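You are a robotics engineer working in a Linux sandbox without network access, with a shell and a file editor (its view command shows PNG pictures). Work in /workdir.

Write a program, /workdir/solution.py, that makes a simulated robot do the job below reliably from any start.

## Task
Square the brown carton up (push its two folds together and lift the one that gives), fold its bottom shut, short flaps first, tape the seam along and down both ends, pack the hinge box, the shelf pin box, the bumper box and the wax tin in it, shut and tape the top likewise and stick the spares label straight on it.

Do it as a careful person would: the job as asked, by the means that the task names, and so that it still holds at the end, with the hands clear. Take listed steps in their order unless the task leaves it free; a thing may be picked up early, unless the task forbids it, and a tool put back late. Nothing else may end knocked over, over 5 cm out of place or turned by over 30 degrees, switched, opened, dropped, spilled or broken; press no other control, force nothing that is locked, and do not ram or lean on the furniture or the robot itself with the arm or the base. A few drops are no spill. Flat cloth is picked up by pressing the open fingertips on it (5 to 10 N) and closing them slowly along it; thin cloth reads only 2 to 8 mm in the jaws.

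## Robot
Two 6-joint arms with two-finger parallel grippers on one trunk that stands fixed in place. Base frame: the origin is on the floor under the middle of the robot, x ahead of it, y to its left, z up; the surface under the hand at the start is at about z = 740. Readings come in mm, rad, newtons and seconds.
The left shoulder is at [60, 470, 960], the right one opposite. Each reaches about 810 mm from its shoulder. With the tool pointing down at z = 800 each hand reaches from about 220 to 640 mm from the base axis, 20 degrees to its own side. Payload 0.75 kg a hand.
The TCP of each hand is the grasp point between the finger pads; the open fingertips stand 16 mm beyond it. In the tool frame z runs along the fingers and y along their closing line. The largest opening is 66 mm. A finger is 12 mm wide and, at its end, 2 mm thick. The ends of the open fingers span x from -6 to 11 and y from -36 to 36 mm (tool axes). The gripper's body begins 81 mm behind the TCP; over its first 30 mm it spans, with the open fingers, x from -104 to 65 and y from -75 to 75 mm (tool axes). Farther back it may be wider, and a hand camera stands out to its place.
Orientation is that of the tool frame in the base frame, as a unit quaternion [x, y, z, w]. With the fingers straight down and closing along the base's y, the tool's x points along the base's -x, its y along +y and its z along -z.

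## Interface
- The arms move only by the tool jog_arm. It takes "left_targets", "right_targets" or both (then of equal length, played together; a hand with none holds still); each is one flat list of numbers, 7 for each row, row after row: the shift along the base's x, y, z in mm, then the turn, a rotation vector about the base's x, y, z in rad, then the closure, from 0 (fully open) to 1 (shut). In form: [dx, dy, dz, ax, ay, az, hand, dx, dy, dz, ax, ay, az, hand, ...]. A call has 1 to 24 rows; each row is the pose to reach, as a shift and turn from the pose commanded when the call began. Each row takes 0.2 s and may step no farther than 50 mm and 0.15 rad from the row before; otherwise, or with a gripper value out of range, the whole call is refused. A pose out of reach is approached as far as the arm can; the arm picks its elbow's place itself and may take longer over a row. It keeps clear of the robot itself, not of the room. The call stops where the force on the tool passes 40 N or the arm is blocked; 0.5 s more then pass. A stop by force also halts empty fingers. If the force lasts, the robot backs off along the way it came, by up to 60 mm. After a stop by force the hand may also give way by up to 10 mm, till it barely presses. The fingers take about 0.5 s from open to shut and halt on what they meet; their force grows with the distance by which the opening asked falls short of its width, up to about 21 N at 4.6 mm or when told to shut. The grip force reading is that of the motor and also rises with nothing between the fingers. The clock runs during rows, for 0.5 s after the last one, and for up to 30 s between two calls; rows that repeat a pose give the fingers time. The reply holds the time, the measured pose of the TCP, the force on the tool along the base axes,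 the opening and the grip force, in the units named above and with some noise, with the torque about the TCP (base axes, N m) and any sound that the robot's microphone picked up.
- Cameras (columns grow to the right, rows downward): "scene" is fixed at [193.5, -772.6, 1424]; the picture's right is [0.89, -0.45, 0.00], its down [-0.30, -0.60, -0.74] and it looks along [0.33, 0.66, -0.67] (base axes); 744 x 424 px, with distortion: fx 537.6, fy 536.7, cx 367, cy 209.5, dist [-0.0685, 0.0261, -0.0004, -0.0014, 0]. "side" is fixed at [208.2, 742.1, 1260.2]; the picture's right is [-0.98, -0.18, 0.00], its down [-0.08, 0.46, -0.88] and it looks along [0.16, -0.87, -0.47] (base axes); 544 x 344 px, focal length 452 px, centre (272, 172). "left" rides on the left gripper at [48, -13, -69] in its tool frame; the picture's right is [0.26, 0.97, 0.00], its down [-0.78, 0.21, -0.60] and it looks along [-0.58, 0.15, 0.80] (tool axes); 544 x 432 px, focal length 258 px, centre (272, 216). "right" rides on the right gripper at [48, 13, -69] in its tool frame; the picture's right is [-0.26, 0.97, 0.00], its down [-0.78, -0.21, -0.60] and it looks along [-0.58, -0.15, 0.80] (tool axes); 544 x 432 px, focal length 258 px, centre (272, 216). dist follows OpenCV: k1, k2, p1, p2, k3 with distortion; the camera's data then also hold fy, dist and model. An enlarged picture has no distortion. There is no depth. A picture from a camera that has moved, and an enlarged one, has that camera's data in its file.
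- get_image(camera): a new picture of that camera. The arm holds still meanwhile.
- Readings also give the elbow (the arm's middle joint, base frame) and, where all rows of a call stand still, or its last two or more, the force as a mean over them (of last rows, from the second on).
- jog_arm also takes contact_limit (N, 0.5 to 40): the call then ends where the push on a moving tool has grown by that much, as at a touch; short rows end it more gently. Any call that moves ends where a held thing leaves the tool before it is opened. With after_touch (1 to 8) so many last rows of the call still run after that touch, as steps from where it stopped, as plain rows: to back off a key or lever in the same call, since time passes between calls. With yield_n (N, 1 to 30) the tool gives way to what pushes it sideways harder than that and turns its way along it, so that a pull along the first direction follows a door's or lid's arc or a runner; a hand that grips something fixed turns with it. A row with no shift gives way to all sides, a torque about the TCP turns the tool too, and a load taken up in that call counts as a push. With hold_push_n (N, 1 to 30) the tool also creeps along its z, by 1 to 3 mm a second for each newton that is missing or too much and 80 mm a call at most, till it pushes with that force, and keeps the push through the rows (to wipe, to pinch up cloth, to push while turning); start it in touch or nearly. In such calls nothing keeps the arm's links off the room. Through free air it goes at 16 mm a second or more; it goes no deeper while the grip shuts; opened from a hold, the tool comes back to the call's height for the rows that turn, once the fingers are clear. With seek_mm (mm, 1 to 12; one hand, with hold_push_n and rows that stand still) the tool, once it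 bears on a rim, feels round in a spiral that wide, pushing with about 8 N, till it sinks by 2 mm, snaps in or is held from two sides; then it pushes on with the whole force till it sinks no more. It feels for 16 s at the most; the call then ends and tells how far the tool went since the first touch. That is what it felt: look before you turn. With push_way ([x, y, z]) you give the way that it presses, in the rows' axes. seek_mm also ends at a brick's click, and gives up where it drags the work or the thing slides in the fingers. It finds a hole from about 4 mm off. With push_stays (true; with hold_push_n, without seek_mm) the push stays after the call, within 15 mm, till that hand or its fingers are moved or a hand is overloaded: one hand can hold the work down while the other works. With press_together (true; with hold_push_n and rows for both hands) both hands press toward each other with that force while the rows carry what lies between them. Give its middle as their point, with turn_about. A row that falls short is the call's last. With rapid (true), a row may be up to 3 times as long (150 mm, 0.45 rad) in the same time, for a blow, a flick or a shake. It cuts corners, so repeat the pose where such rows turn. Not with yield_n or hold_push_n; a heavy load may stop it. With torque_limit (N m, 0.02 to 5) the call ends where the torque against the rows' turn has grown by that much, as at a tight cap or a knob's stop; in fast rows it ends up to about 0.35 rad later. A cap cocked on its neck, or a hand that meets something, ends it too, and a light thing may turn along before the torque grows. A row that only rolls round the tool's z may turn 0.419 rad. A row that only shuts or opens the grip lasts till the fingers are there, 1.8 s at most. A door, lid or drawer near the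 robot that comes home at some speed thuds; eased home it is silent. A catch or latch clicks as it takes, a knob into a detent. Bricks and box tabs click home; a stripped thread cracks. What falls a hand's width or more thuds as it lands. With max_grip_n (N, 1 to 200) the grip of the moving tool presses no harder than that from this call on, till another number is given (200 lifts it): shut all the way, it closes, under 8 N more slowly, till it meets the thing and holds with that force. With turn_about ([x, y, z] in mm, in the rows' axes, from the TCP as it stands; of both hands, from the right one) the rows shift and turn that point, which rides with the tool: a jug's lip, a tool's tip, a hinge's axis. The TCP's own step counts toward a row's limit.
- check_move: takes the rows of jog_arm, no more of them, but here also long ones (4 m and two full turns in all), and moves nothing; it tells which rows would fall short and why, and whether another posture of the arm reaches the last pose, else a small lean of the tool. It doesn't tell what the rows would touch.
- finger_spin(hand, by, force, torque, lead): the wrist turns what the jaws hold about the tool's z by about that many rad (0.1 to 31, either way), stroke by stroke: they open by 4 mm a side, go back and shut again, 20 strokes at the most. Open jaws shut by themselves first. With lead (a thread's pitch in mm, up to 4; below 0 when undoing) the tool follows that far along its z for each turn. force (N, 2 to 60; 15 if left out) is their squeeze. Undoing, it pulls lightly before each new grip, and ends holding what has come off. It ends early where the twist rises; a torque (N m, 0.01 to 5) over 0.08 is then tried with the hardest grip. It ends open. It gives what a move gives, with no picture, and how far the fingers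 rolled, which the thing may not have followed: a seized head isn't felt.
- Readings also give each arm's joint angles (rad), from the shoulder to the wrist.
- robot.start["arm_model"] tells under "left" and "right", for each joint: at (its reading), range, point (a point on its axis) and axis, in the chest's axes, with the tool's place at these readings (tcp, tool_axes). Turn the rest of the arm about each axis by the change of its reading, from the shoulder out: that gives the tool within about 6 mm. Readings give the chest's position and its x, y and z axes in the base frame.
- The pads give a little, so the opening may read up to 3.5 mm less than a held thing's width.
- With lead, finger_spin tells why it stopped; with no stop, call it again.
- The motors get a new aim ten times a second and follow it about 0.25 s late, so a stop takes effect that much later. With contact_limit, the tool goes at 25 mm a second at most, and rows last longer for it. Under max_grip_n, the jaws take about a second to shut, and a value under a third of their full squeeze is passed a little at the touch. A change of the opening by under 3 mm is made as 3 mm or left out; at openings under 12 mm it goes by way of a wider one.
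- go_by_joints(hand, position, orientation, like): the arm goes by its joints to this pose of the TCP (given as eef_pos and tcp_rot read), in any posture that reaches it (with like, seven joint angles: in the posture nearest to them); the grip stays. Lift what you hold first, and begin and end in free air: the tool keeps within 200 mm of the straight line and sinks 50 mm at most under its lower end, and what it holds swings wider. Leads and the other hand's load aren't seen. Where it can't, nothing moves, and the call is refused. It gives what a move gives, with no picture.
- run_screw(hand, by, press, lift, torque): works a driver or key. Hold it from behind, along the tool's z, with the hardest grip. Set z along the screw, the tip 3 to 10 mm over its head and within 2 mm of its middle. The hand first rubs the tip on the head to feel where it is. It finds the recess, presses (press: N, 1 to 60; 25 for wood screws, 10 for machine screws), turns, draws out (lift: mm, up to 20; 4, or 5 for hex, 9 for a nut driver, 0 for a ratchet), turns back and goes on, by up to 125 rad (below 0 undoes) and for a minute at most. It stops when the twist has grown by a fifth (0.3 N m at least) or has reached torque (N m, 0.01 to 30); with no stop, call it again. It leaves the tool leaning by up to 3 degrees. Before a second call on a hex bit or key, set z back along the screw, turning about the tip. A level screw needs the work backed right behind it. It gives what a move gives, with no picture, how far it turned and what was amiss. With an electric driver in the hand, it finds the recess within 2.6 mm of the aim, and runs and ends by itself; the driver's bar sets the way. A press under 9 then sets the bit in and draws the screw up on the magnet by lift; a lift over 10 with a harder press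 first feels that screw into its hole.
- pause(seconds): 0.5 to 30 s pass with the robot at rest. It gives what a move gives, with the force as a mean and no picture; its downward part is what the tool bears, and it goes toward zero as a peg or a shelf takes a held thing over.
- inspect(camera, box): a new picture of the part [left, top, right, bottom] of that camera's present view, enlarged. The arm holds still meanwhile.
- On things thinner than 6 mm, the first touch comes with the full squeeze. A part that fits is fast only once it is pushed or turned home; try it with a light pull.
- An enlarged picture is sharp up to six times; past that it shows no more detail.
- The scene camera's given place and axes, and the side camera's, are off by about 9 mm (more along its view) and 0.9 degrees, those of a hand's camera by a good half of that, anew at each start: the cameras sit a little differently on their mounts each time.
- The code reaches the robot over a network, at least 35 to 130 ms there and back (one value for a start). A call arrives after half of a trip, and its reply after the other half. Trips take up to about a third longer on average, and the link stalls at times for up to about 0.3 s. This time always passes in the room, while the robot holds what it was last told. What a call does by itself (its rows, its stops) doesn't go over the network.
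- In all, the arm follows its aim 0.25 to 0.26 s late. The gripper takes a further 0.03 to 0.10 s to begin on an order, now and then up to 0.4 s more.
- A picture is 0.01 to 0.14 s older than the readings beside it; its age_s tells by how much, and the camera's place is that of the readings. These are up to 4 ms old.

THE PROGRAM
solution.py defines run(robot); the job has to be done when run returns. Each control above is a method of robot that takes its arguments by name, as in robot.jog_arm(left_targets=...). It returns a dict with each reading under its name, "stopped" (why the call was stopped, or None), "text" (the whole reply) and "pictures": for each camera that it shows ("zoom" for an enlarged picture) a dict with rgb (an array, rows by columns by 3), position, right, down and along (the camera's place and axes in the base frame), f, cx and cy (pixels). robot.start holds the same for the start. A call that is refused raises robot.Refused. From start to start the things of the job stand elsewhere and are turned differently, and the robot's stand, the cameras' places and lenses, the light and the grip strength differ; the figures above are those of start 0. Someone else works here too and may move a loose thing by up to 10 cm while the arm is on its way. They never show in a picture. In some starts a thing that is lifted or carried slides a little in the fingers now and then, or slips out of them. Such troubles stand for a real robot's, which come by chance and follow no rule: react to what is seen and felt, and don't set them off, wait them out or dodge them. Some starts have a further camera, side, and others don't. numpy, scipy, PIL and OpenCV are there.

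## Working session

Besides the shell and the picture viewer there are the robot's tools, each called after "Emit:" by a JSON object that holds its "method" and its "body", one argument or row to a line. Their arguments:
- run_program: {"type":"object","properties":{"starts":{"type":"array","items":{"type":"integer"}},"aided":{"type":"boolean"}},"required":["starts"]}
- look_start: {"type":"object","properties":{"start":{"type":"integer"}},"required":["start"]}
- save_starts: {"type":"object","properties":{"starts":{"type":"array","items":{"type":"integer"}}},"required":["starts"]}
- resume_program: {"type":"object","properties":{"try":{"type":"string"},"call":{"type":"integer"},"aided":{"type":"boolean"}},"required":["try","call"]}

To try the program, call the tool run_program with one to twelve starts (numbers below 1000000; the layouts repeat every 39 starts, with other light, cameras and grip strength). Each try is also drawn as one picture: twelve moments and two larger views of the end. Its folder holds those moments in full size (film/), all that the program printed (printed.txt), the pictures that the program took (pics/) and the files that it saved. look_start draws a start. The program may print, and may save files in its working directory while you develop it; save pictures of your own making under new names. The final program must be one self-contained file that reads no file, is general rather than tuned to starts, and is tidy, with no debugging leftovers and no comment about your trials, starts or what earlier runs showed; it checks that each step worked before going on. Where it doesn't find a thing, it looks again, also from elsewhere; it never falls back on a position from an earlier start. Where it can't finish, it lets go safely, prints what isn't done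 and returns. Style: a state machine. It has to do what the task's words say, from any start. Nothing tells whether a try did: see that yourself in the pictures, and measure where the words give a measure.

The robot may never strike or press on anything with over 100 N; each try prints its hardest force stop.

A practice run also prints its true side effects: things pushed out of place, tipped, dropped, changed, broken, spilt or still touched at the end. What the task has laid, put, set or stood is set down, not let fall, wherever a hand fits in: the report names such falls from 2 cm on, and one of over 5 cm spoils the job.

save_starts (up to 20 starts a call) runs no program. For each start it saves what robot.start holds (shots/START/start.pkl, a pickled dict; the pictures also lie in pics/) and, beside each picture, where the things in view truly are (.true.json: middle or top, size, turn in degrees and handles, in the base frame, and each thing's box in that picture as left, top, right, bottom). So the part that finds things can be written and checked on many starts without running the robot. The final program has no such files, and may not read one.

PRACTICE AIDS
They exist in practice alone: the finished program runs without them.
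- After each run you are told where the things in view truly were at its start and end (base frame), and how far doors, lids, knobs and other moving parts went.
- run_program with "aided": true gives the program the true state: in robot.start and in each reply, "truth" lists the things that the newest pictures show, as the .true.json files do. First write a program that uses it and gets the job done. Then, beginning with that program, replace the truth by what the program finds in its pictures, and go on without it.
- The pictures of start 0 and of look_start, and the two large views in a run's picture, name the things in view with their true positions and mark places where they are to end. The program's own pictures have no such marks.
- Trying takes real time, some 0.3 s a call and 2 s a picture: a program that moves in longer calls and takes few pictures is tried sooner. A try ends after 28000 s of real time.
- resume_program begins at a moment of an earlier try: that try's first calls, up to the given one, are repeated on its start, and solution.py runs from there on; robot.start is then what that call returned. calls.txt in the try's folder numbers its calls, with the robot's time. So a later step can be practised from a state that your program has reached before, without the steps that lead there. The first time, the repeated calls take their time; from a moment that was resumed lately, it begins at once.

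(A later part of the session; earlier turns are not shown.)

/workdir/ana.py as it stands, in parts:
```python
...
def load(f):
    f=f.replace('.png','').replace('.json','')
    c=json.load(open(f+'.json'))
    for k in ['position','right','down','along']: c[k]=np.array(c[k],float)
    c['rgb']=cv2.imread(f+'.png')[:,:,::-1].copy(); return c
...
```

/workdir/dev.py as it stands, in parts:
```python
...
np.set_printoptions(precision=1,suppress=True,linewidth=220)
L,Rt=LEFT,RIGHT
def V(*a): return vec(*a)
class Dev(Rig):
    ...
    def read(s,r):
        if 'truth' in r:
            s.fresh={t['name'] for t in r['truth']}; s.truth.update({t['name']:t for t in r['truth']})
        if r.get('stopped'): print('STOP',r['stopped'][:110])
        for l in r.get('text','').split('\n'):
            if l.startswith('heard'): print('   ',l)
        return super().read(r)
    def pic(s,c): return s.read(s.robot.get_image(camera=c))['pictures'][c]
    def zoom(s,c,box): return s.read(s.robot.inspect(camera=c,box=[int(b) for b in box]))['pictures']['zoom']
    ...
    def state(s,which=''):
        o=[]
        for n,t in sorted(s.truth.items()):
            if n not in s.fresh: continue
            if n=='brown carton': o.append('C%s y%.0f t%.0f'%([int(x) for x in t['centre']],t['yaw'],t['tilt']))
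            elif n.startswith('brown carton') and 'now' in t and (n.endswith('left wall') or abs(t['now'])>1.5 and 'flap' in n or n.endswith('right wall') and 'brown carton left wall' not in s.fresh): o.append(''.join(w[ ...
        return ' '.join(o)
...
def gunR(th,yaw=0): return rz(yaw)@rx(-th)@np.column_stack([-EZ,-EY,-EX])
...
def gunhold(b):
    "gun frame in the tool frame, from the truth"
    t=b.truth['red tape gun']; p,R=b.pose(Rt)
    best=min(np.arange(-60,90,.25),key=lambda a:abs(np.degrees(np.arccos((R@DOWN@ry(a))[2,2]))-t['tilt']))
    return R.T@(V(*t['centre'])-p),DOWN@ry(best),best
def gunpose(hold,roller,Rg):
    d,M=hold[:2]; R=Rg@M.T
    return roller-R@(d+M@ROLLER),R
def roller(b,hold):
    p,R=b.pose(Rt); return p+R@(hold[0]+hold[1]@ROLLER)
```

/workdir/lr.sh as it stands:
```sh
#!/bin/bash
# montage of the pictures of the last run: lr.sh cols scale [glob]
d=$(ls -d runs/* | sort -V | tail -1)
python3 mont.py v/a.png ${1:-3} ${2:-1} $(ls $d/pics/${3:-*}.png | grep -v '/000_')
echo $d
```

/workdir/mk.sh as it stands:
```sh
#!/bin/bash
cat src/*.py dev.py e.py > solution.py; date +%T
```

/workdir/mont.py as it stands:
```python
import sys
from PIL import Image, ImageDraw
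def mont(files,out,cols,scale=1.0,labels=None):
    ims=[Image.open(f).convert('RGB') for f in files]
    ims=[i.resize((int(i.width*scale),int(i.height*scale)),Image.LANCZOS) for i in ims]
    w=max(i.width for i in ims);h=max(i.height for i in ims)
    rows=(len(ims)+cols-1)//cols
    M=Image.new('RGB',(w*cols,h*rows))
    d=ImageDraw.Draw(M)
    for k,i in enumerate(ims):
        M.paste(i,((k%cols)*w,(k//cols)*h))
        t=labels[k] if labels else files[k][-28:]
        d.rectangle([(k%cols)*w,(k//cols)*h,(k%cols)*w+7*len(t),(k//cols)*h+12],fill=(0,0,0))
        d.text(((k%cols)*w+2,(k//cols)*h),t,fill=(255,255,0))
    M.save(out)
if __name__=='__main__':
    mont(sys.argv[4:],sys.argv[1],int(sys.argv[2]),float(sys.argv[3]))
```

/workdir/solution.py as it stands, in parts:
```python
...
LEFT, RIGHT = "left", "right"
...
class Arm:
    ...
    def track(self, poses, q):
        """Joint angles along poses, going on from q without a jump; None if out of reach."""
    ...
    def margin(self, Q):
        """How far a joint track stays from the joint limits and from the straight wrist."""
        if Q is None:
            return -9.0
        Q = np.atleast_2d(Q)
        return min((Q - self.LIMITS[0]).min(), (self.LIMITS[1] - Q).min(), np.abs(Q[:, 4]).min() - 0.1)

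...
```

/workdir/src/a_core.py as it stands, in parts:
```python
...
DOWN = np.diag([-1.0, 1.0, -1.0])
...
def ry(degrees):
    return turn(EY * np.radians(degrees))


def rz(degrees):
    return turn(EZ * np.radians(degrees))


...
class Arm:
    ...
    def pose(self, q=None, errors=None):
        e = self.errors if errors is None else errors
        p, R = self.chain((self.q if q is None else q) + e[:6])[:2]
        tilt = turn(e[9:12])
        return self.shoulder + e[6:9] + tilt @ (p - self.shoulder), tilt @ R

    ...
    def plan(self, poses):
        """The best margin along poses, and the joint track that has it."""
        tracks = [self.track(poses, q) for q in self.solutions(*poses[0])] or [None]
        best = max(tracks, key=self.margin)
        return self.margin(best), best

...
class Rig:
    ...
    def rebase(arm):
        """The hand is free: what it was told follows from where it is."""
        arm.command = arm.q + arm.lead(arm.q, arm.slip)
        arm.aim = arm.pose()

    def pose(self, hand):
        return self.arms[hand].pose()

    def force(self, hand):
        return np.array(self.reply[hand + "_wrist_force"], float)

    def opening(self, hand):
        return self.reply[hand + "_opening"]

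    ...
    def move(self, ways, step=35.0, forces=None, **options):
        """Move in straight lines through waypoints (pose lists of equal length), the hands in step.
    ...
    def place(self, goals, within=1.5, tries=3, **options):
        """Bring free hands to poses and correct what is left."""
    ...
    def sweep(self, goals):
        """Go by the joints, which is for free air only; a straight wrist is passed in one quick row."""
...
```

View /workdir/v/a.png

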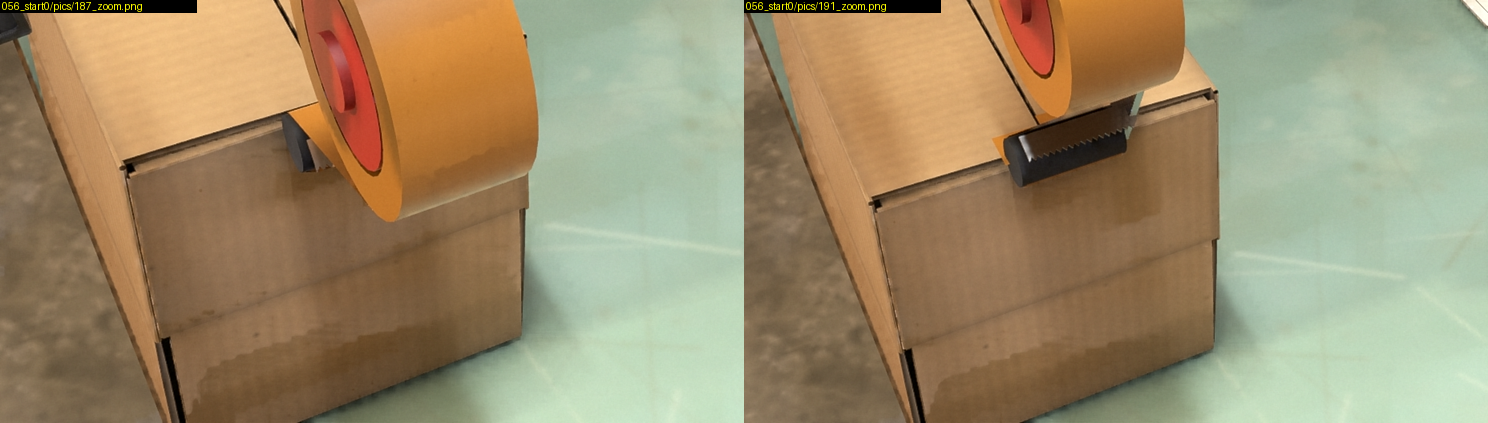

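```bash
cd /workdir && cat > e.py <<'E'
def run(robot):
    b=Dev(robot,(0,1)); A=b.arms[Rt]; A.load=V(0,0,3); b.rebase(A)
    c=V(357,-111,928.5); Y=rz(0)
    H=gunhold(b); print(H[2])
    def at(y,z,th=0): return gunpose(H,c+Y@V(0,y,z),Y@gunR(th))
    def pr(t): print(t,(Y.T@(roller(b,H)-c)).round(),b.force(Rt).round(),b.opening(Rt),gunhold(b)[0].round(),b.state()[:20])
    th=-20
    m,Q=A.plan([at(-260,0,th),at(-150,-55,th),at(-120,20,th),at(-100,10,0)]); print(m,Q)
    b.move({Rt:[(V(370,-480,1120),b.pose(Rt)[1])]})
    b.sweep({Rt:Q[0]}); H=gunhold(b); pr(H[2])
    b.place({Rt:at(-150,-55,th)}); pr('pre')
    for y in (-134,-128,-122,-116,-110):
        b.move({Rt:[at(y,-55,th)]},step=8,free=False); pr(y)
    for z in (-48,-40,-32,-24,-16,-8,0):
        b.move({Rt:[at(-112,z,th)]},step=8,free=False); pr('up')
    b.zoom('scene',[240,190,380,310])
E
./mk.sh
```

```text
07:59:36
```

Emit:
{"method": "resume_program", "body": {
  "try": "049_start0",
  "call": 116,
  "aided": true
}}

```text
start 0: the program crashed; ended at 208 s after 5 calls; force stops 0; side effects: spares back bottom is still touched; spares front bottom is still touched; spares gun is still touched; picture: runs/057_start0/film.png
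truly, at the start (base frame, mm): brown carton middle [460.0, -98.0, 742.0], turned -90.0 degrees; hinge box middle [367.0, 90.0, 760.0], turned -70.0 degrees; brown carton inside top [415.0, -98.0, 828.0], turned -90.0 degrees; shelf pin box middle [328.0, 222.0, 755.0], turned 138.0 degrees; bumper box middle [453.0, 215.0, 752.0], turned 140.0 degrees; wax tin middle [465.0, 92.0, 757.0], turned -99.0 degrees; spares label middle [605.0, 142.0, 815.0], turned -90.0 degrees; brown carton back bottom flap middle [366.0, -268.0, 752.0], turned to 0.0 degrees (shut 90.0, open 0.0); brown carton front bottom flap middle [366.0, -98.0, 742.0], turned to 0.0 degrees (shut 90.0, open 0.0); brown carton back wall middle [460.0, -268.0, 752.0], turned to 178.0 degrees (shut 90.0, open 0.0); brown carton left bottom flap middle [370.0, -63.0, 749.0], turned to 0.0 degrees (shut 90.0, open 0.0); brown carton right bottom flap middle [370.0, -303.0, 745.0], turned to -0.0 degrees (shut 90.0, open 0.0); brown carton left wall middle [460.0, -63.0, 749.0], turned to 2.0 degrees (shut 90.0, open 0.0); brown carton right wall middle [460.0, -303.0, 745.0], turned to 2.0 degrees (shut 90.0, open 0.0); brown carton back top flap middle [554.0, -268.0, 752.0], turned to 0.0 degrees (shut 90.0, open 0.0); brown carton front top flap middle [554.0, -98.0, 742.0], turned to 0.0 degrees (shut 90.0, open 0.0)
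truly, at the end (base frame, mm): brown carton middle [270.0, -114.0, 876.0], turned -90.0 degrees; hinge box middle [356.0, 86.0, 760.0], turned -80.0 degrees; brown carton inside top [357.0, -114.0, 921.0], turned -90.0 degrees; shelf pin box middle [328.0, 222.0, 755.0], turned 138.0 degrees; bumper box middle [453.0, 215.0, 752.0], turned 140.0 degrees; wax tin middle [465.0, 92.0, 757.0], turned -99.0 degrees; spares label middle [605.0, 142.0, 815.0], turned -90.0 degrees; brown carton left bottom flap middle [358.0, -32.0, 923.0], turned to 90.0 degrees (shut 90.0, open 0.0); brown carton left wall middle [357.0, 11.0, 876.0], turned to 92.0 degrees (shut 90.0, open 0.0); brown carton back bottom flap middle [401.0, -108.0, 927.0], turned to 89.5 degrees (shut 90.0, open 0.0); brown carton front bottom flap middle [313.0, -114.0, 927.0], turned to 90.3 degrees (shut 90.0, open 0.0); red tape gun middle [315.0, -509.0, 954.0], turned -27.0 degrees; brown carton back wall middle [444.0, -108.0, 876.0], turned to 88.0 degrees (shut 90.0, open 0.0); brown carton right bottom flap middle [356.0, -190.0, 918.0], turned to 96.8 degrees (shut 90.0, open 0.0); brown carton left top flap middle [357.0, 11.0, 787.0], turned to -0.1 degrees (shut 90.0, open 0.0); brown carton back top flap middle [442.0, -108.0, 783.0], turned to 2.9 degrees (shut 90.0, open 0.0)
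truly, parts that move: brown carton back bottom flap turns from 90 (shut) to 0 (open) degrees: 0 at the start, 0 to 89.5 on the way, 89.5 at the end; brown carton front bottom flap turns from 90 (shut) to 0 (open) degrees: 0 at the start, 0 to 90.3 on the way, 90.3 at the end; brown carton back wall turns from 90 (shut) to 0 (open) degrees: 178 at the start, 88 to 178 on the way, 88 at the end; brown carton left bottom flap turns from 90 (shut) to 0 (open) degrees: 0 at the start, 0 to 90 on the way, 90 at the end; brown carton right bottom flap turns from 90 (shut) to 0 (open) degrees: -0 at the start, -0 to 96.8 on the way, 96.8 at the end; brown carton left wall turns from 90 (shut) to 0 (open) degrees: 2 at the start, 2 to 92 on the way, 92 at the end; brown carton right wall turns from 90 (shut) to 0 (open) degrees: 2 at the start, 2 to 2 on the way, 2 at the end; brown carton back top flap turns from 90 (shut) to 0 (open) degrees: 0 at the start, 0 to 2.9 on the way, 2.9 at the end
-58.5
-0.4023026681331312 [[ 0.6  0.7  2.7 -1.5  2.6  1.1]
 [ 1.   0.9  2.4 -1.4  2.5  0.8]
 [ 1.   0.6  2.4 -1.7  2.5  0.4]
 [ 1.   0.6  2.4 -2.2  2.5 -0.2]]
Traceback (most recent call last):
  File "solution.py", line 389, in run
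    b.sweep({Rt:Q[0]}); H=gunhold(b); pr(H[2])
    ~~~~~~~^^^^^^^^^^^
  File "solution.py", line 310, in sweep
    raise Failure("an arm did not get to its posture")
<run_path>.Failure: an arm did not get to its posture
```

```bash
cd /workdir && python3 - <<'E'
s=open('dev.py').read()
s=s.replace("    best=min(np.arange(-60,90,.25),key=lambda a:abs(np.degrees(np.arccos((R@DOWN@ry(a))[2,2]))-t['tilt']))","    d=R.T@(V(*t['centre'])-p); g=np.degrees(np.arctan2(d[2],-d[0]))\n    best=min(np.arange(-60,120,.25),key=lambda a:abs(np.degrees(np.arccos((R@DOWN@ry(a))[2,2]))-t['tilt'])+.2*abs(a-g))")
open('dev.py','w').write(s)
E
./mk.sh
```

```text
08:01:06
```

Emit:
{"method": "resume_program", "body": {
  "try": "049_start0",
  "call": 116,
  "aided": true
}}

```text
start 0: the program ran to its end; ended at 225 s after 19 calls; force stops 0; side effects: spares back bottom is still touched; spares front bottom is still touched; spares gun is still touched; picture: runs/058_start0/film.png
truly, at the start (base frame, mm): brown carton middle [460.0, -98.0, 742.0], turned -90.0 degrees; hinge box middle [367.0, 90.0, 760.0], turned -70.0 degrees; brown carton inside top [415.0, -98.0, 828.0], turned -90.0 degrees; shelf pin box middle [328.0, 222.0, 755.0], turned 138.0 degrees; bumper box middle [453.0, 215.0, 752.0], turned 140.0 degrees; wax tin middle [465.0, 92.0, 757.0], turned -99.0 degrees; spares label middle [605.0, 142.0, 815.0], turned -90.0 degrees; brown carton back bottom flap middle [366.0, -268.0, 752.0], turned to 0.0 degrees (shut 90.0, open 0.0); brown carton front bottom flap middle [366.0, -98.0, 742.0], turned to 0.0 degrees (shut 90.0, open 0.0); brown carton back wall middle [460.0, -268.0, 752.0], turned to 178.0 degrees (shut 90.0, open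 0.0); brown carton left bottom flap middle [370.0, -63.0, 749.0], turned to 0.0 degrees (shut 90.0, open 0.0); brown carton right bottom flap middle [370.0, -303.0, 745.0], turned to -0.0 degrees (shut 90.0, open 0.0); brown carton left wall middle [460.0, -63.0, 749.0], turned to 2.0 degrees (shut 90.0, open 0.0); brown carton right wall middle [460.0, -303.0, 745.0], turned to 2.0 degrees (shut 90.0, open 0.0); brown carton back top flap middle [554.0, -268.0, 752.0], turned to 0.0 degrees (shut 90.0, open 0.0); brown carton front top flap middle [554.0, -98.0, 742.0], turned to 0.0 degrees (shut 90.0, open 0.0)
truly, at the end (base frame, mm): brown carton middle [269.0, -114.0, 876.0], turned -90.0 degrees; hinge box middle [356.0, 86.0, 760.0], turned -80.0 degrees; brown carton inside top [356.0, -114.0, 921.0], turned -90.0 degrees; shelf pin box middle [328.0, 222.0, 755.0], turned 138.0 degrees; bumper box middle [453.0, 215.0, 752.0], turned 140.0 degrees; wax tin middle [465.0, 92.0, 757.0], turned -99.0 degrees; spares label middle [605.0, 142.0, 815.0], turned -90.0 degrees; brown carton left bottom flap middle [358.0, -32.0, 923.0], turned to 90.0 degrees (shut 90.0, open 0.0); brown carton left wall middle [356.0, 11.0, 876.0], turned to 91.9 degrees (shut 90.0, open 0.0); brown carton back bottom flap middle [400.0, -108.0, 928.0], turned to 89.4 degrees (shut 90.0, open 0.0); brown carton front bottom flap middle [312.0, -114.0, 927.0], turned to 90.3 degrees (shut 90.0, open 0.0); red tape gun middle [361.0, -331.0, 1043.0], turned 86.0 degrees; brown carton back wall middle [443.0, -108.0, 876.0], turned to 88.1 degrees (shut 90.0, open 0.0); brown carton right bottom flap middle [355.0, -190.0, 918.0], turned to 96.8 degrees (shut 90.0, open 0.0);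 brown carton left top flap middle [356.0, 11.0, 787.0], turned to -0.1 degrees (shut 90.0, open 0.0); brown carton back top flap middle [441.0, -108.0, 783.0], turned to 2.4 degrees (shut 90.0, open 0.0)
truly, parts that move: brown carton back bottom flap turns from 90 (shut) to 0 (open) degrees: 0 at the start, 0 to 89.5 on the way, 89.4 at the end; brown carton front bottom flap turns from 90 (shut) to 0 (open) degrees: 0 at the start, 0 to 90.3 on the way, 90.3 at the end; brown carton back wall turns from 90 (shut) to 0 (open) degrees: 178 at the start, 88 to 178 on the way, 88.1 at the end; brown carton left bottom flap turns from 90 (shut) to 0 (open) degrees: 0 at the start, 0 to 90 on the way, 90 at the end; brown carton right bottom flap turns from 90 (shut) to 0 (open) degrees: -0 at the start, -0 to 96.8 on the way, 96.8 at the end; brown carton left wall turns from 90 (shut) to 0 (open) degrees: 2 at the start, 2 to 92 on the way, 91.9 at the end; brown carton right wall turns from 90 (shut) to 0 (open) degrees: 2 at the start, 2 to 2 on the way, 2 at the end; brown carton back top flap turns from 90 (shut) to 0 (open) degrees: 0 at the start, 0 to 2.9 on the way, 2.4 at the end
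59.5
-0.4255449239161937 [[-0.4 -0.5  2.  -2.6 -1.2 -0.3]
 [ 0.2 -0.5  2.2 -2.8 -0.9  0.2]
 [ 0.3 -0.5  1.9 -3.  -1.1  0.4]
 [ 0.8 -0.2  1.6 -3.5 -1.4  0.8]]
58.5 [ -17. -257.    4.] [ 5. -1. -2.] 21.9 [-54.  19.  60.] C[270, -114, 876] y-
pre [  -0. -150.  -56.] [-5.  1. -7.] 21.9 [-51.  20.  59.] C[270, -114, 876] y-
-134 [   2. -136.  -54.] [-4. -3. -7.] 21.9 [-52.  20.  59.] C[270, -114, 876] y-
-128 [   3. -134.  -56.] [-5. -4. -7.] 21.9 [-52.  19.  60.] C[270, -114, 876] y-
-122 [   4. -132.  -57.] [-4. -5. -7.] 21.9 [-51.  21.  59.] C[270, -114, 876] y-
-116 [   5. -128.  -58.] [-5. -6. -6.] 22.0 [-51.  21.  59.] C[270, -114, 876] y-
-110 [   3. -122.  -59.] [-4. -6. -6.] 22.4 [-50.  23.  59.] C[270, -114, 876] y-
up [   2. -121.  -53.] [-2. -3. -7.] 22.4 [-51.  24.  59.] C[269, -114, 876] y-
up [   2. -120.  -44.] [-0. -2. -8.] 22.6 [-51.  24.  60.] C[269, -114, 876] y-
up [   2. -120.  -35.] [-1. -3. -9.] 22.6 [-51.  24.  60.] C[269, -114, 876] y-
up [   3. -120.  -30.] [ 0. -3. -8.] 22.6 [-50.  24.  59.] C[269, -114, 876] y-
up [   4. -120.  -19.] [-2. -3. -8.] 22.6 [-51.  24.  60.] C[269, -114, 876] y-
up [   5. -120.  -11.] [-3. -4. -9.] 22.6 [-51.  25.  59.] C[269, -114, 876] y-
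up [   3. -120.   -2.] [-4. -4. -8.] 22.6 [-51.  25.  60.] C[269, -114, 876] y-
```

```bash
cd /workdir && cat > e.py <<'E'
def run(robot):
    b=Dev(robot,(0,1)); A=b.arms[Rt]; A.load=V(0,0,3); b.rebase(A)
    c=V(357,-111,928.5); Y=rz(0)
    H=gunhold(b); print(H[2])
    def at(y,z,th=0): return gunpose(H,c+Y@V(0,y,z),Y@gunR(th))
    def pr(t): print(t,(Y.T@(roller(b,H)-c)).round(),b.force(Rt).round(),b.opening(Rt),gunhold(b)[0].round(),b.state()[:20])
    th=-75
    m,Q=A.plan([at(-220,0,th),at(-150,-55,th),at(-120,20,th)]); print(m,Q)
    b.move({Rt:[(V(370,-480,1120),b.pose(Rt)[1])]})
    b.sweep({Rt:Q[0]}); H=gunhold(b); pr(H[2])
    b.place({Rt:at(-160,-45,th)}); pr('pre')
    for y in (-140,-134,-130,-126,-122,-118,-114):
        b.move({Rt:[at(y,-45,th)]},step=8,free=False); pr(y)
    for z in (-35,-25,-15,-5):
        b.move({Rt:[at(-116,z,th)]},step=8,free=False); pr('up')
    b.move({Rt:[at(-150,40,-40)]},step=8,free=False); pr('off')
    b.zoom('scene',[240,190,380,310])
E
./mk.sh
```

```text
08:02:56
```

Emit:
{"method": "resume_program", "body": {
  "try": "049_start0",
  "call": 116,
  "aided": true
}}

```text
start 0: the program ran to its end; ended at 227 s after 17 calls; force stops 0; side effects: spares back bottom is still touched; spares front bottom is still touched; spares gun is still touched; picture: runs/059_start0/film.png
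truly, at the start (base frame, mm): brown carton middle [460.0, -98.0, 742.0], turned -90.0 degrees; hinge box middle [367.0, 90.0, 760.0], turned -70.0 degrees; brown carton inside top [415.0, -98.0, 828.0], turned -90.0 degrees; shelf pin box middle [328.0, 222.0, 755.0], turned 138.0 degrees; bumper box middle [453.0, 215.0, 752.0], turned 140.0 degrees; wax tin middle [465.0, 92.0, 757.0], turned -99.0 degrees; spares label middle [605.0, 142.0, 815.0], turned -90.0 degrees; brown carton back bottom flap middle [366.0, -268.0, 752.0], turned to 0.0 degrees (shut 90.0, open 0.0); brown carton front bottom flap middle [366.0, -98.0, 742.0], turned to 0.0 degrees (shut 90.0, open 0.0); brown carton back wall middle [460.0, -268.0, 752.0], turned to 178.0 degrees (shut 90.0, open 0.0); brown carton left bottom flap middle [370.0, -63.0, 749.0], turned to 0.0 degrees (shut 90.0, open 0.0); brown carton right bottom flap middle [370.0, -303.0, 745.0], turned to -0.0 degrees (shut 90.0, open 0.0); brown carton left wall middle [460.0, -63.0, 749.0], turned to 2.0 degrees (shut 90.0, open 0.0); brown carton right wall middle [460.0, -303.0, 745.0], turned to 2.0 degrees (shut 90.0, open 0.0); brown carton back top flap middle [554.0, -268.0, 752.0], turned to 0.0 degrees (shut 90.0, open 0.0); brown carton front top flap middle [554.0, -98.0, 742.0], turned to 0.0 degrees (shut 90.0, open 0.0)
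truly, at the end (base frame, mm): brown carton middle [270.0, -98.0, 876.0], turned -89.0 degrees; hinge box middle [356.0, 86.0, 760.0], turned -80.0 degrees; brown carton inside top [357.0, -96.0, 921.0], turned -89.0 degrees; shelf pin box middle [328.0, 222.0, 755.0], turned 138.0 degrees; bumper box middle [453.0, 215.0, 752.0], turned 140.0 degrees; wax tin middle [465.0, 92.0, 757.0], turned -99.0 degrees; spares label middle [605.0, 142.0, 815.0], turned -90.0 degrees; brown carton left bottom flap middle [354.0, -21.0, 923.0], turned to 89.8 degrees (shut 90.0, open 0.0); brown carton back bottom flap middle [400.0, -102.0, 928.0], turned to 88.8 degrees (shut 90.0, open 0.0); brown carton front bottom flap middle [313.0, -97.0, 927.0], turned to 89.9 degrees (shut 90.0, open 0.0); brown carton left wall middle [354.0, 23.0, 876.0], turned to 87.7 degrees (shut 90.0, open 0.0); red tape gun middle [357.0, -393.0, 1044.0], turned 90.0 degrees; brown carton back wall middle [443.0, -101.0, 876.0], turned to 92.3 degrees (shut 90.0, open 0.0); brown carton left top flap middle [354.0, 23.0, 787.0], turned to -0.1 degrees (shut 90.0, open 0.0); brown carton back top flap middle [442.0, -101.0, 783.0], turned to 1.4 degrees (shut 90.0, open 0.0); brown carton front top flap middle [270.0, -98.0, 783.0], turned to -0.1 degrees (shut 90.0, open 0.0)
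truly, parts that move: brown carton back bottom flap turns from 90 (shut) to 0 (open) degrees: 0 at the start, 0 to 89.6 on the way, 88.8 at the end; brown carton front bottom flap turns from 90 (shut) to 0 (open) degrees: 0 at the start, 0 to 90.3 on the way, 89.9 at the end; brown carton back wall turns from 90 (shut) to 0 (open) degrees: 178 at the start, 88 to 178 on the way, 92.3 at the end; brown carton left bottom flap turns from 90 (shut) to 0 (open) degrees: 0 at the start, 0 to 90 on the way, 89.8 at the end; brown carton right bottom flap turns from 90 (shut) to 0 (open) degrees: -0 at the start, -0 to 96.8 on the way, 96.7 at the end; brown carton left wall turns from 90 (shut) to 0 (open) degrees: 2 at the start, 2 to 92 on the way, 87.7 at the end; brown carton right wall turns from 90 (shut) to 0 (open) degrees: 2 at the start, 2 to 2 on the way, 2 at the end; brown carton back top flap turns from 90 (shut) to 0 (open) degrees: 0 at the start, 0 to 2.9 on the way, 1.4 at the end
59.5
0.5117531318544026 [[-0.9  0.3  2.2  1.2  1.6  2. ]
 [-0.8  0.3  2.4  1.4  1.4  1.8]
 [-0.7  0.   2.5  1.4  1.5  2.1]]
58.75 [ -18. -216.   -5.] [ 0. -1. -2.] 21.9 [-53.  19.  59.] C[270, -114, 876] y-
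pre [  -2. -161.  -44.] [ 0. -2. -2.] 21.9 [-52.  19.  59.] C[270, -114, 876] y-
-140 [   1. -141.  -46.] [ 2. -4. -7.] 21.9 [-52.  18.  59.] C[270, -114, 876] y-
-134 [   3. -136.  -46.] [ 2. -5. -8.] 21.9 [-52.  19.  59.] C[270, -114, 876] y-
-130 [   7. -135.  -45.] [ 1. -6. -5.] 21.9 [-52.  19.  58.] C[270, -112, 876] y-
-126 [   6. -131.  -45.] [ 2. -6. -8.] 21.9 [-51.  19.  59.] C[269, -106, 876] y-
    heard: rip
-122 [   7. -128.  -45.] [ 0. -5. -2.] 21.9 [-52.  20.  58.] C[269, -101, 876] y-
-118 [   7. -124.  -45.] [ 2. -6. -6.] 21.9 [-52.  20.  58.] C[270, -98, 876] y-8
-114 [   8. -121.  -46.] [ 2. -8. -6.] 21.9 [-52.  20.  58.] C[269, -96, 877] y-8
up [   6. -121.  -38.] [ 1. -2. -9.] 21.9 [-52.  20.  58.] C[269, -96, 878] y-8
up [   7. -121.  -27.] [ 0. -3. -9.] 21.9 [-52.  20.  58.] C[269, -96, 878] y-8
up [   6. -121.  -17.] [-2. -3. -9.] 21.9 [-52.  20.  58.] C[269, -96, 877] y-8
up [   5. -120.   -9.] [ 1. -1. -9.] 21.9 [-51.  20.  58.] C[269, -95, 878] y-8
off [   1. -152.   39.] [-0. -1. -7.] 21.9 [-52.  20.  59.] C[270, -98, 876] y-8
```

```bash
cd /workdir && ./lr.sh 2 1
```

```text
runs/059_start0
```

View /workdir/v/a.png

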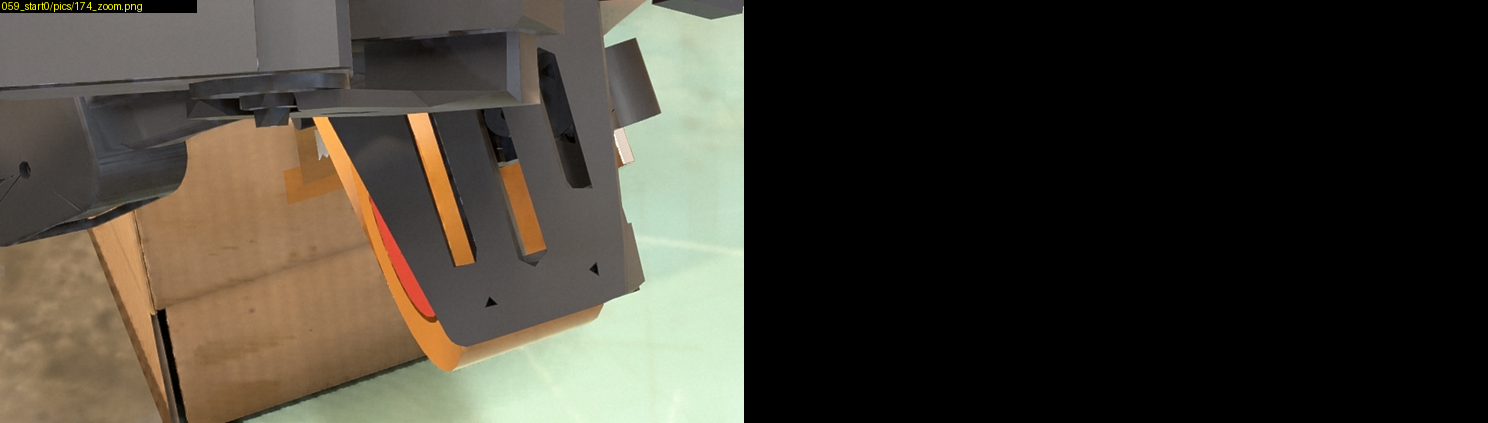

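```bash
cd /workdir && tail -3 runs/059_start0/calls.txt; cat > e.py <<'E'
def run(robot):
    b=Dev(robot,(0,1)); A=b.arms[Rt]; A.load=V(0,0,3); b.rebase(A)
    c=V(357,-99,928.5); Y=rz(0)
    H=gunhold(b); print(H[2])
    def at(y,z,th=0): return gunpose(H,c+Y@V(0,y,z),Y@gunR(th))
    def pr(t): print(t,(Y.T@(roller(b,H)-c)).round(),b.force(Rt).round(),b.opening(Rt),gunhold(b)[0].round(),b.state()[:20])
    b.move({Rt:[at(-135,25,-25),at(-110,25,-15)]},step=12); pr('over')
    b.zoom('scene',[220,150,400,310])
    b.move({Rt:[at(-105,2,-15)]},step=8,free=False); pr('press')
    b.zoom('scene',[220,150,400,310])
    b.move({Rt:[at(-70,2,-15)]},step=8,free=False); pr('pull')
    b.move({Rt:[at(-30,16,-15)]},step=8,free=False); pr('light')
    b.zoom('scene',[220,150,400,310])
    b.move({Rt:[at(-20,0,-15),at(0,0,-15)]},step=8,free=False); pr('pull')
    b.zoom('scene',[220,150,400,310])
E
./mk.sh
```

```text
131 221.6 s jog_arm
132 226.6 s jog_arm
133 226.7 s inspect
08:05:18
```

Emit:
{"method": "resume_program", "body": {
  "try": "059_start0",
  "call": 132,
  "aided": true
}}

```text
start 0: the program crashed; ended at 227 s after 0 calls; force stops 0; side effects: spares back bottom is still touched; spares front bottom is still touched; spares gun is still touched; picture: runs/060_start0/film.png
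truly, at the start (base frame, mm): brown carton middle [460.0, -98.0, 742.0], turned -90.0 degrees; hinge box middle [367.0, 90.0, 760.0], turned -70.0 degrees; brown carton inside top [415.0, -98.0, 828.0], turned -90.0 degrees; shelf pin box middle [328.0, 222.0, 755.0], turned 138.0 degrees; bumper box middle [453.0, 215.0, 752.0], turned 140.0 degrees; wax tin middle [465.0, 92.0, 757.0], turned -99.0 degrees; spares label middle [605.0, 142.0, 815.0], turned -90.0 degrees; brown carton back bottom flap middle [366.0, -268.0, 752.0], turned to 0.0 degrees (shut 90.0, open 0.0); brown carton front bottom flap middle [366.0, -98.0, 742.0], turned to 0.0 degrees (shut 90.0, open 0.0); brown carton back wall middle [460.0, -268.0, 752.0], turned to 178.0 degrees (shut 90.0, open 0.0); brown carton left bottom flap middle [370.0, -63.0, 749.0], turned to 0.0 degrees (shut 90.0, open 0.0); brown carton right bottom flap middle [370.0, -303.0, 745.0], turned to -0.0 degrees (shut 90.0, open 0.0); brown carton left wall middle [460.0, -63.0, 749.0], turned to 2.0 degrees (shut 90.0, open 0.0); brown carton right wall middle [460.0, -303.0, 745.0], turned to 2.0 degrees (shut 90.0, open 0.0); brown carton back top flap middle [554.0, -268.0, 752.0], turned to 0.0 degrees (shut 90.0, open 0.0); brown carton front top flap middle [554.0, -98.0, 742.0], turned to 0.0 degrees (shut 90.0, open 0.0)
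truly, at the end (base frame, mm): brown carton middle [270.0, -98.0, 876.0], turned -89.0 degrees; hinge box middle [356.0, 86.0, 760.0], turned -80.0 degrees; brown carton inside top [357.0, -96.0, 921.0], turned -89.0 degrees; shelf pin box middle [328.0, 222.0, 755.0], turned 138.0 degrees; bumper box middle [453.0, 215.0, 752.0], turned 140.0 degrees; wax tin middle [465.0, 92.0, 757.0], turned -99.0 degrees; spares label middle [605.0, 142.0, 815.0], turned -90.0 degrees; brown carton left bottom flap middle [354.0, -21.0, 923.0], turned to 89.8 degrees (shut 90.0, open 0.0); brown carton back bottom flap middle [400.0, -102.0, 928.0], turned to 88.8 degrees (shut 90.0, open 0.0); brown carton front bottom flap middle [313.0, -97.0, 927.0], turned to 89.9 degrees (shut 90.0, open 0.0); brown carton left wall middle [354.0, 23.0, 876.0], turned to 87.7 degrees (shut 90.0, open 0.0); red tape gun middle [357.0, -393.0, 1044.0], turned 90.0 degrees; brown carton back wall middle [443.0, -101.0, 876.0], turned to 92.3 degrees (shut 90.0, open 0.0); brown carton left top flap middle [354.0, 23.0, 787.0], turned to -0.1 degrees (shut 90.0, open 0.0); brown carton back top flap middle [442.0, -101.0, 783.0], turned to 1.4 degrees (shut 90.0, open 0.0); brown carton front top flap middle [270.0, -98.0, 783.0], turned to -0.1 degrees (shut 90.0, open 0.0)
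truly, parts that move: brown carton back bottom flap turns from 90 (shut) to 0 (open) degrees: 0 at the start, 0 to 89.6 on the way, 88.8 at the end; brown carton front bottom flap turns from 90 (shut) to 0 (open) degrees: 0 at the start, 0 to 90.3 on the way, 89.9 at the end; brown carton back wall turns from 90 (shut) to 0 (open) degrees: 178 at the start, 88 to 178 on the way, 92.3 at the end; brown carton left bottom flap turns from 90 (shut) to 0 (open) degrees: 0 at the start, 0 to 90 on the way, 89.8 at the end; brown carton right bottom flap turns from 90 (shut) to 0 (open) degrees: -0 at the start, -0 to 96.8 on the way, 96.7 at the end; brown carton left wall turns from 90 (shut) to 0 (open) degrees: 2 at the start, 2 to 92 on the way, 87.7 at the end; brown carton right wall turns from 90 (shut) to 0 (open) degrees: 2 at the start, 2 to 2 on the way, 2 at the end; brown carton back top flap turns from 90 (shut) to 0 (open) degrees: 0 at the start, 0 to 2.9 on the way, 1.4 at the end
58.75
Traceback (most recent call last):
  File "solution.py", line 387, in run
    b.move({Rt:[at(-135,25,-25),at(-110,25,-15)]},step=12); pr('over')
    ~~~~~~^^^^^^^^^^^^^^^^^^^^^^^^^^^^^^^^^^^^^^^^^^^^^^^^
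  File "solution.py", line 279, in move
    raise Failure(f"the {h} arm cannot reach {np.round(way[-1][0])}")
<run_path>.Failure: the right arm cannot reach [ 371. -295. 1157.]
```

```bash
cd /workdir && ./lr.sh 2 1
```

```text
runs/060_start0ls: cannot access 'runs/060_start0/pics/*.png': No such file or directory
Traceback (most recent call last):
  File "/workdir/mont.py", line 17, in <module>
    mont(sys.argv[4:],sys.argv[1],int(sys.argv[2]),float(sys.argv[3]))
    ~~~~^^^^^^^^^^^^^^^^^^^^^^^^^^^^^^^^^^^^^^^^^^^^^^^^^^^^^^^^^^^^^^
  File "/workdir/mont.py", line 6, in mont
    w=max(i.width for i in ims);h=max(i.height for i in ims)
ValueError: max() iterable argument is empty
```

View /workdir/v/a.png

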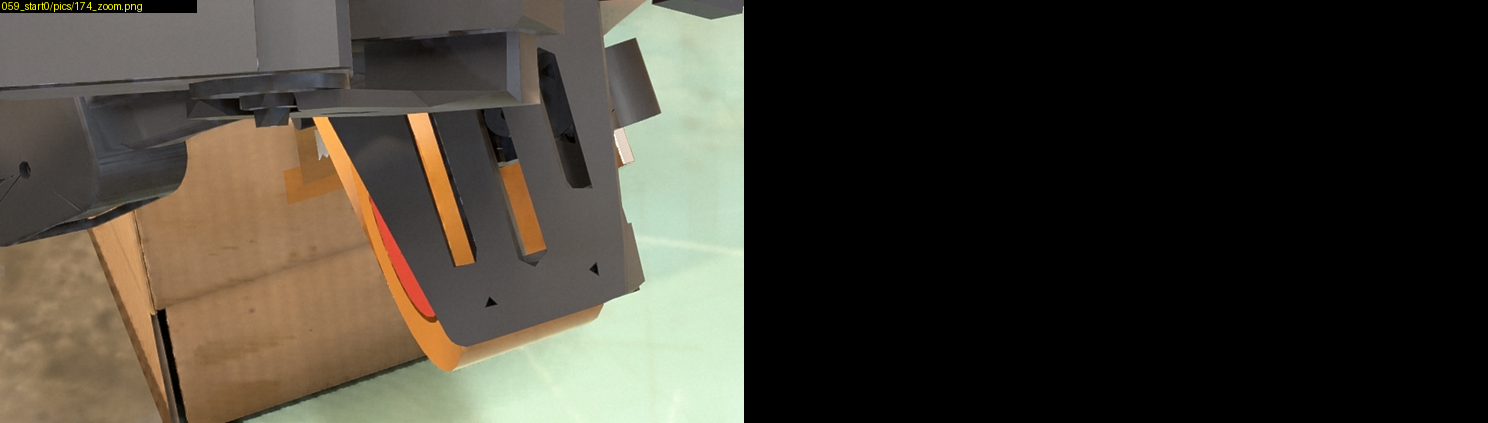

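```bash
cd /workdir && python3 - <<'E'
s=open('dev.py').read()
s=s.replace("        return super().read(r)","        if 'left_joint angles' in r and not DRY: LOG.append({**{k:v for k,v in r.items() if k!='pictures'},'truth':list(s.truth.values())}); pickle.dump(LOG,open('log.pkl','wb'))\n        return super().read(r)")
s=s.replace("L,Rt=LEFT,RIGHT","L,Rt=LEFT,RIGHT\nDRY=False; LOG=[]")
open('dev.py','w').write(s)
E
cat > dry.py <<'E'
# dry.py RUN [index from end]: run solution.py with ideal kinematics from a logged state
import sys,glob,pickle
g={}; exec(open('solution.py').read(),g); g['DRY']=True
f=glob.glob('runs/%s*/**/log.pkl'%sys.argv[1],recursive=True)[0]
st=pickle.load(open(f,'rb'))[int(sys.argv[2]) if len(sys.argv)>2 else -1]
class Fake:
    start=st
    def pause(s,**k): return {}
D=g['Dev']
def follow(s,tracks,forces=None,free=True,rest=1,**o):
    for h,Q in tracks.items():
        a=s.arms[h]; m=a.margin(Q)
        if m<0.1: print('   margin',h,round(m,2),Q[-1])
        a.q=g['np'].array(Q[-1]); a.aim=a.pose(); a.command=a.q
D.follow=follow; D.play=lambda s,*a,**k:None; D.pic=D.zoom=lambda s,*a:None
if len(sys.argv)<4: D.pr=lambda *a,**k:None
g['run'](Fake()); print('dry ok')
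E
cat > e.py <<'E'
def run(robot):
    b=Dev(robot,(0,1)); A=b.arms[Rt]; A.load=V(0,0,3); b.rebase(A)
    c=V(357,-99,928.5); Y=rz(0)
    H=gunhold(b); print(H[2],A.q)
    def at(y,z,th=0): return gunpose(H,c+Y@V(0,y,z),Y@gunR(th))
    def pr(t): print(t,(Y.T@(roller(b,H)-c)).round(),b.force(Rt).round(),b.opening(Rt),gunhold(b)[0].round(),b.state()[:20])
    for th in (-15,-20,-25,-30,-35,-40):
        print(th,A.track([at(-150,40,-40),at(-135,25,th),at(-110,25,th),at(-70,2,th),at(0,2,th)],A.q)[2:,5])
    for th in (-15,-20,-25,-30,-35,-40):
        if A.track([at(-150,40,-40),at(-135,25,th),at(-110,25,th),at(-70,2,th),at(-30,2,th)],A.q)[:,5].max()<3.04: break
    print(th)
    b.move({Rt:[at(-135,25,th),at(-110,25,th)]},step=12); pr('over')
    b.zoom('scene',[220,150,400,310])
    b.move({Rt:[at(-105,0,th)]},step=8,free=False); pr('press')
    b.move({Rt:[at(-85,0,th)]},step=8,free=False); pr('pull')
    b.move({Rt:[at(-80,17,th),at(-50,17,th)]},step=8,free=False); pr('light')
    b.zoom('scene',[220,150,400,310])
    b.move({Rt:[at(-45,0,th),at(-30,0,th)]},step=8,free=False); pr('pull')
    b.move({Rt:[at(-30,100,th-15),at(-150,150,-45),at(-220,0,-75)]},step=20); pr('off')
    b.zoom('scene',[220,150,400,310])
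E
./mk.sh
```

```text
08:07:17
```

Emit:
{"method": "resume_program", "body": {
  "try": "059_start0",
  "call": 132,
  "aided": true
}}

```text
start 0: the program crashed; ended at 232 s after 4 calls; force stops 0; side effects: spares front bottom is still touched; spares gun is still touched; picture: runs/061_start0/film.png
truly, at the start (base frame, mm): brown carton middle [460.0, -98.0, 742.0], turned -90.0 degrees; hinge box middle [367.0, 90.0, 760.0], turned -70.0 degrees; brown carton inside top [415.0, -98.0, 828.0], turned -90.0 degrees; shelf pin box middle [328.0, 222.0, 755.0], turned 138.0 degrees; bumper box middle [453.0, 215.0, 752.0], turned 140.0 degrees; wax tin middle [465.0, 92.0, 757.0], turned -99.0 degrees; spares label middle [605.0, 142.0, 815.0], turned -90.0 degrees; brown carton back bottom flap middle [366.0, -268.0, 752.0], turned to 0.0 degrees (shut 90.0, open 0.0); brown carton front bottom flap middle [366.0, -98.0, 742.0], turned to 0.0 degrees (shut 90.0, open 0.0); brown carton back wall middle [460.0, -268.0, 752.0], turned to 178.0 degrees (shut 90.0, open 0.0); brown carton left bottom flap middle [370.0, -63.0, 749.0], turned to 0.0 degrees (shut 90.0, open 0.0); brown carton right bottom flap middle [370.0, -303.0, 745.0], turned to -0.0 degrees (shut 90.0, open 0.0); brown carton left wall middle [460.0, -63.0, 749.0], turned to 2.0 degrees (shut 90.0, open 0.0); brown carton right wall middle [460.0, -303.0, 745.0], turned to 2.0 degrees (shut 90.0, open 0.0); brown carton back top flap middle [554.0, -268.0, 752.0], turned to 0.0 degrees (shut 90.0, open 0.0); brown carton front top flap middle [554.0, -98.0, 742.0], turned to 0.0 degrees (shut 90.0, open 0.0)
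truly, at the end (base frame, mm): brown carton middle [270.0, -98.0, 876.0], turned -89.0 degrees; hinge box middle [356.0, 86.0, 760.0], turned -80.0 degrees; shelf pin box middle [328.0, 222.0, 755.0], turned 138.0 degrees; bumper box middle [453.0, 215.0, 752.0], turned 140.0 degrees; wax tin middle [465.0, 92.0, 757.0], turned -99.0 degrees; spares label middle [605.0, 142.0, 815.0], turned -90.0 degrees; brown carton left bottom flap middle [354.0, -21.0, 923.0], turned to 90.0 degrees (shut 90.0, open 0.0); brown carton back bottom flap middle [400.0, -102.0, 927.0], turned to 90.2 degrees (shut 90.0, open 0.0); brown carton front bottom flap middle [313.0, -97.0, 927.0], turned to 90.3 degrees (shut 90.0, open 0.0); brown carton left wall middle [354.0, 23.0, 876.0], turned to 87.7 degrees (shut 90.0, open 0.0); red tape gun middle [361.0, -312.0, 1013.0], turned 90.0 degrees; brown carton back wall middle [443.0, -101.0, 876.0], turned to 92.3 degrees (shut 90.0, open 0.0); brown carton right bottom flap middle [360.0, -178.0, 918.0], turned to 96.7 degrees (shut 90.0, open 0.0); brown carton left top flap middle [354.0, 23.0, 787.0], turned to -0.1 degrees (shut 90.0, open 0.0); brown carton back top flap middle [442.0, -101.0, 783.0], turned to 1.4 degrees (shut 90.0, open 0.0); brown carton front top flap middle [270.0, -98.0, 783.0], turned to -0.1 degrees (shut 90.0, open 0.0)
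truly, parts that move: brown carton back bottom flap turns from 90 (shut) to 0 (open) degrees: 0 at the start, 0 to 90.2 on the way, 90.2 at the end; brown carton front bottom flap turns from 90 (shut) to 0 (open) degrees: 0 at the start, 0 to 90.3 on the way, 90.3 at the end; brown carton back wall turns from 90 (shut) to 0 (open) degrees: 178 at the start, 92.3 to 178 on the way, 92.3 at the end; brown carton left bottom flap turns from 90 (shut) to 0 (open) degrees: 0 at the start, 0 to 90 on the way, 90 at the end; brown carton right bottom flap turns from 90 (shut) to 0 (open) degrees: -0 at the start, -0 to 96.7 on the way, 96.7 at the end; brown carton left wall turns from 90 (shut) to 0 (open) degrees: 2 at the start, 2 to 87.7 on the way, 87.7 at the end; brown carton right wall turns from 90 (shut) to 0 (open) degrees: 2 at the start, 2 to 2 on the way, 2 at the end; brown carton back top flap turns from 90 (shut) to 0 (open) degrees: 0 at the start, 0 to 1.4 on the way, 1.4 at the end
58.75 [-0.3 -0.5  2.1  0.9  1.2  2.9]
-15 [3.8 3.9 4.1]
-20 [3.7 3.8 4.1]
-25 [3.5 3.7 4. ]
-30 [3.4 3.5 3.9]
-35 [3.2 3.3 3.7]
-40 [3.  3.1 3.5]
-40
over [  -3. -108.   26.] [ 4. -0. -2.] 21.9 [-51.  20.  59.] C[270, -98, 876] y-8
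    heard: snap, rip
press [   7. -103.   11.] [ 1. -2.  4.] 21.9 [-52.  18.  59.] C[270, -98, 876] y-8
    heard: rip
pull [  6. -84.  10.] [ 0. -3. -0.] 21.9 [-52.  17.  59.] C[270, -98, 876] y-8
Traceback (most recent call last):
  File "solution.py", line 398, in run
    b.move({Rt:[at(-80,17,th),at(-50,17,th)]},step=8,free=False); pr('light')
    ~~~~~~^^^^^^^^^^^^^^^^^^^^^^^^^^^^^^^^^^^^^^^^^^^^^^^^^^^^^^
  File "solution.py", line 279, in move
    raise Failure(f"the {h} arm cannot reach {np.round(way[-1][0])}")
<run_path>.Failure: the right arm cannot reach [ 371. -313. 1093.]
```

```bash
cd /workdir && ls runs/061_start0 runs/061_start0/film runs/061_start0/pics; tail -2 runs/061_start0/calls.txt; cat > e.py <<'E'
def run(robot):
    b=Dev(robot,(0,1)); A=b.arms[Rt]; A.load=V(0,0,3); b.rebase(A)
    c=V(357,-99,928.5); Y=rz(0)
    H=gunhold(b); print(H[2],A.q)
    def at(y,z,th=0): return gunpose(H,c+Y@V(0,y,z),Y@gunR(th))
    def pr(t): print(t,(Y.T@(roller(b,H)-c)).round(),b.force(Rt).round(),b.opening(Rt),gunhold(b)[0].round(),b.state()[:20])
    for z in (30,50,70,90,120): b.move({Rt:[at(-84,z,-45)]},step=8); pr('lift')
    b.move({Rt:[at(-150,150,-50),at(-300,50,-65)]},step=20); pr('off')
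    b.zoom('scene',[220,150,400,310])
E
./mk.sh; python3 dry.py 061
```

```text
runs/061_start0:
calls.txt
film
film.png
log.pkl
pics
printed.txt
solution.py

runs/061_start0/film:
00_222s.png
01_222s.png
02_222s.png
03_222s.png
04_222s.png
05_222s.png
06_232s.png
07_232s.png
08_232s.png
09_232s.png
10_232s.png
11_232s.png

runs/061_start0/pics:
177_zoom.json
177_zoom.png
135 230.2 s jog_arm
136 231.6 s jog_arm
08:09:01
    heard: rip
58.0 [ 0.  -0.5  2.2  0.8  0.9  3.1]
   margin right 0.05 [-0.1 -0.5  2.2  0.9  1.   3. ]
lift [ -0. -84.  30.] [ 0. -3. -0.] 21.9 [-55.  20.  71.] C[270, -98, 876] y-8
   margin right 0.03 [-0.1 -0.5  2.2  0.9  1.   3. ]
lift [ -0. -84.  50.] [ 0. -3. -0.] 21.9 [-62.  34.  83.] C[270, -98, 876] y-8Traceback (most recent call last):
  File "/workdir/dry.py", line 17, in <module>
    g['run'](Fake()); print('dry ok')
    ~~~~~~~~^^^^^^^^
  File "<string>", line 389, in run
  File "<string>", line 279, in move
Failure: the right arm cannot reach [ 370. -361. 1130.]
```

```bash
cd /workdir && sed -i 's/for z in (30,50,70,90,120): b.move({Rt:\[at(-84,z,-45)\]}/for z in (30,50,70,90,120): b.move({Rt:[at(-84,z,-45-z\/8)]}/; s/at(-150,150,-50),at(-300,50,-65)/at(-150,130,-65),at(-300,30,-75)/' e.py && ./mk.sh && python3 dry.py 061 | cut -c1-100
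```

```text
08:16:54
    heard: rip
58.0 [ 0.  -0.5  2.2  0.8  0.9  3.1]
   margin right 0.08 [-0.2 -0.5  2.3  1.1  1.   2.8]
lift [ -0. -84.  30.] [ 0. -3. -0.] 21.9 [-53.  11.  68.] C[270, -98, 876] y-8
lift [ -0. -84.  50.] [ 0. -3. -0.] 21.9 [-59.  21.  77.] C[270, -98, 876] y-8
lift [ -0. -84.  70.] [ 0. -3. -0.] 21.9 [-64.  31.  86.] C[270, -98, 876] y-8
lift [ -0. -84.  90.] [ 0. -3. -0.] 21.9 [-68.  43.  93.] C[270, -98, 876] y-8
lift [ -0. -84. 120.] [ 0. -3. -0.] 21.9 [-74.  62. 101.] C[270, -98, 876] y-8
off [   0. -300.   30.] [ 0. -3. -0.] 21.9 [-161. -108.  240.] C[270, -98, 876] y-8
dry ok
```

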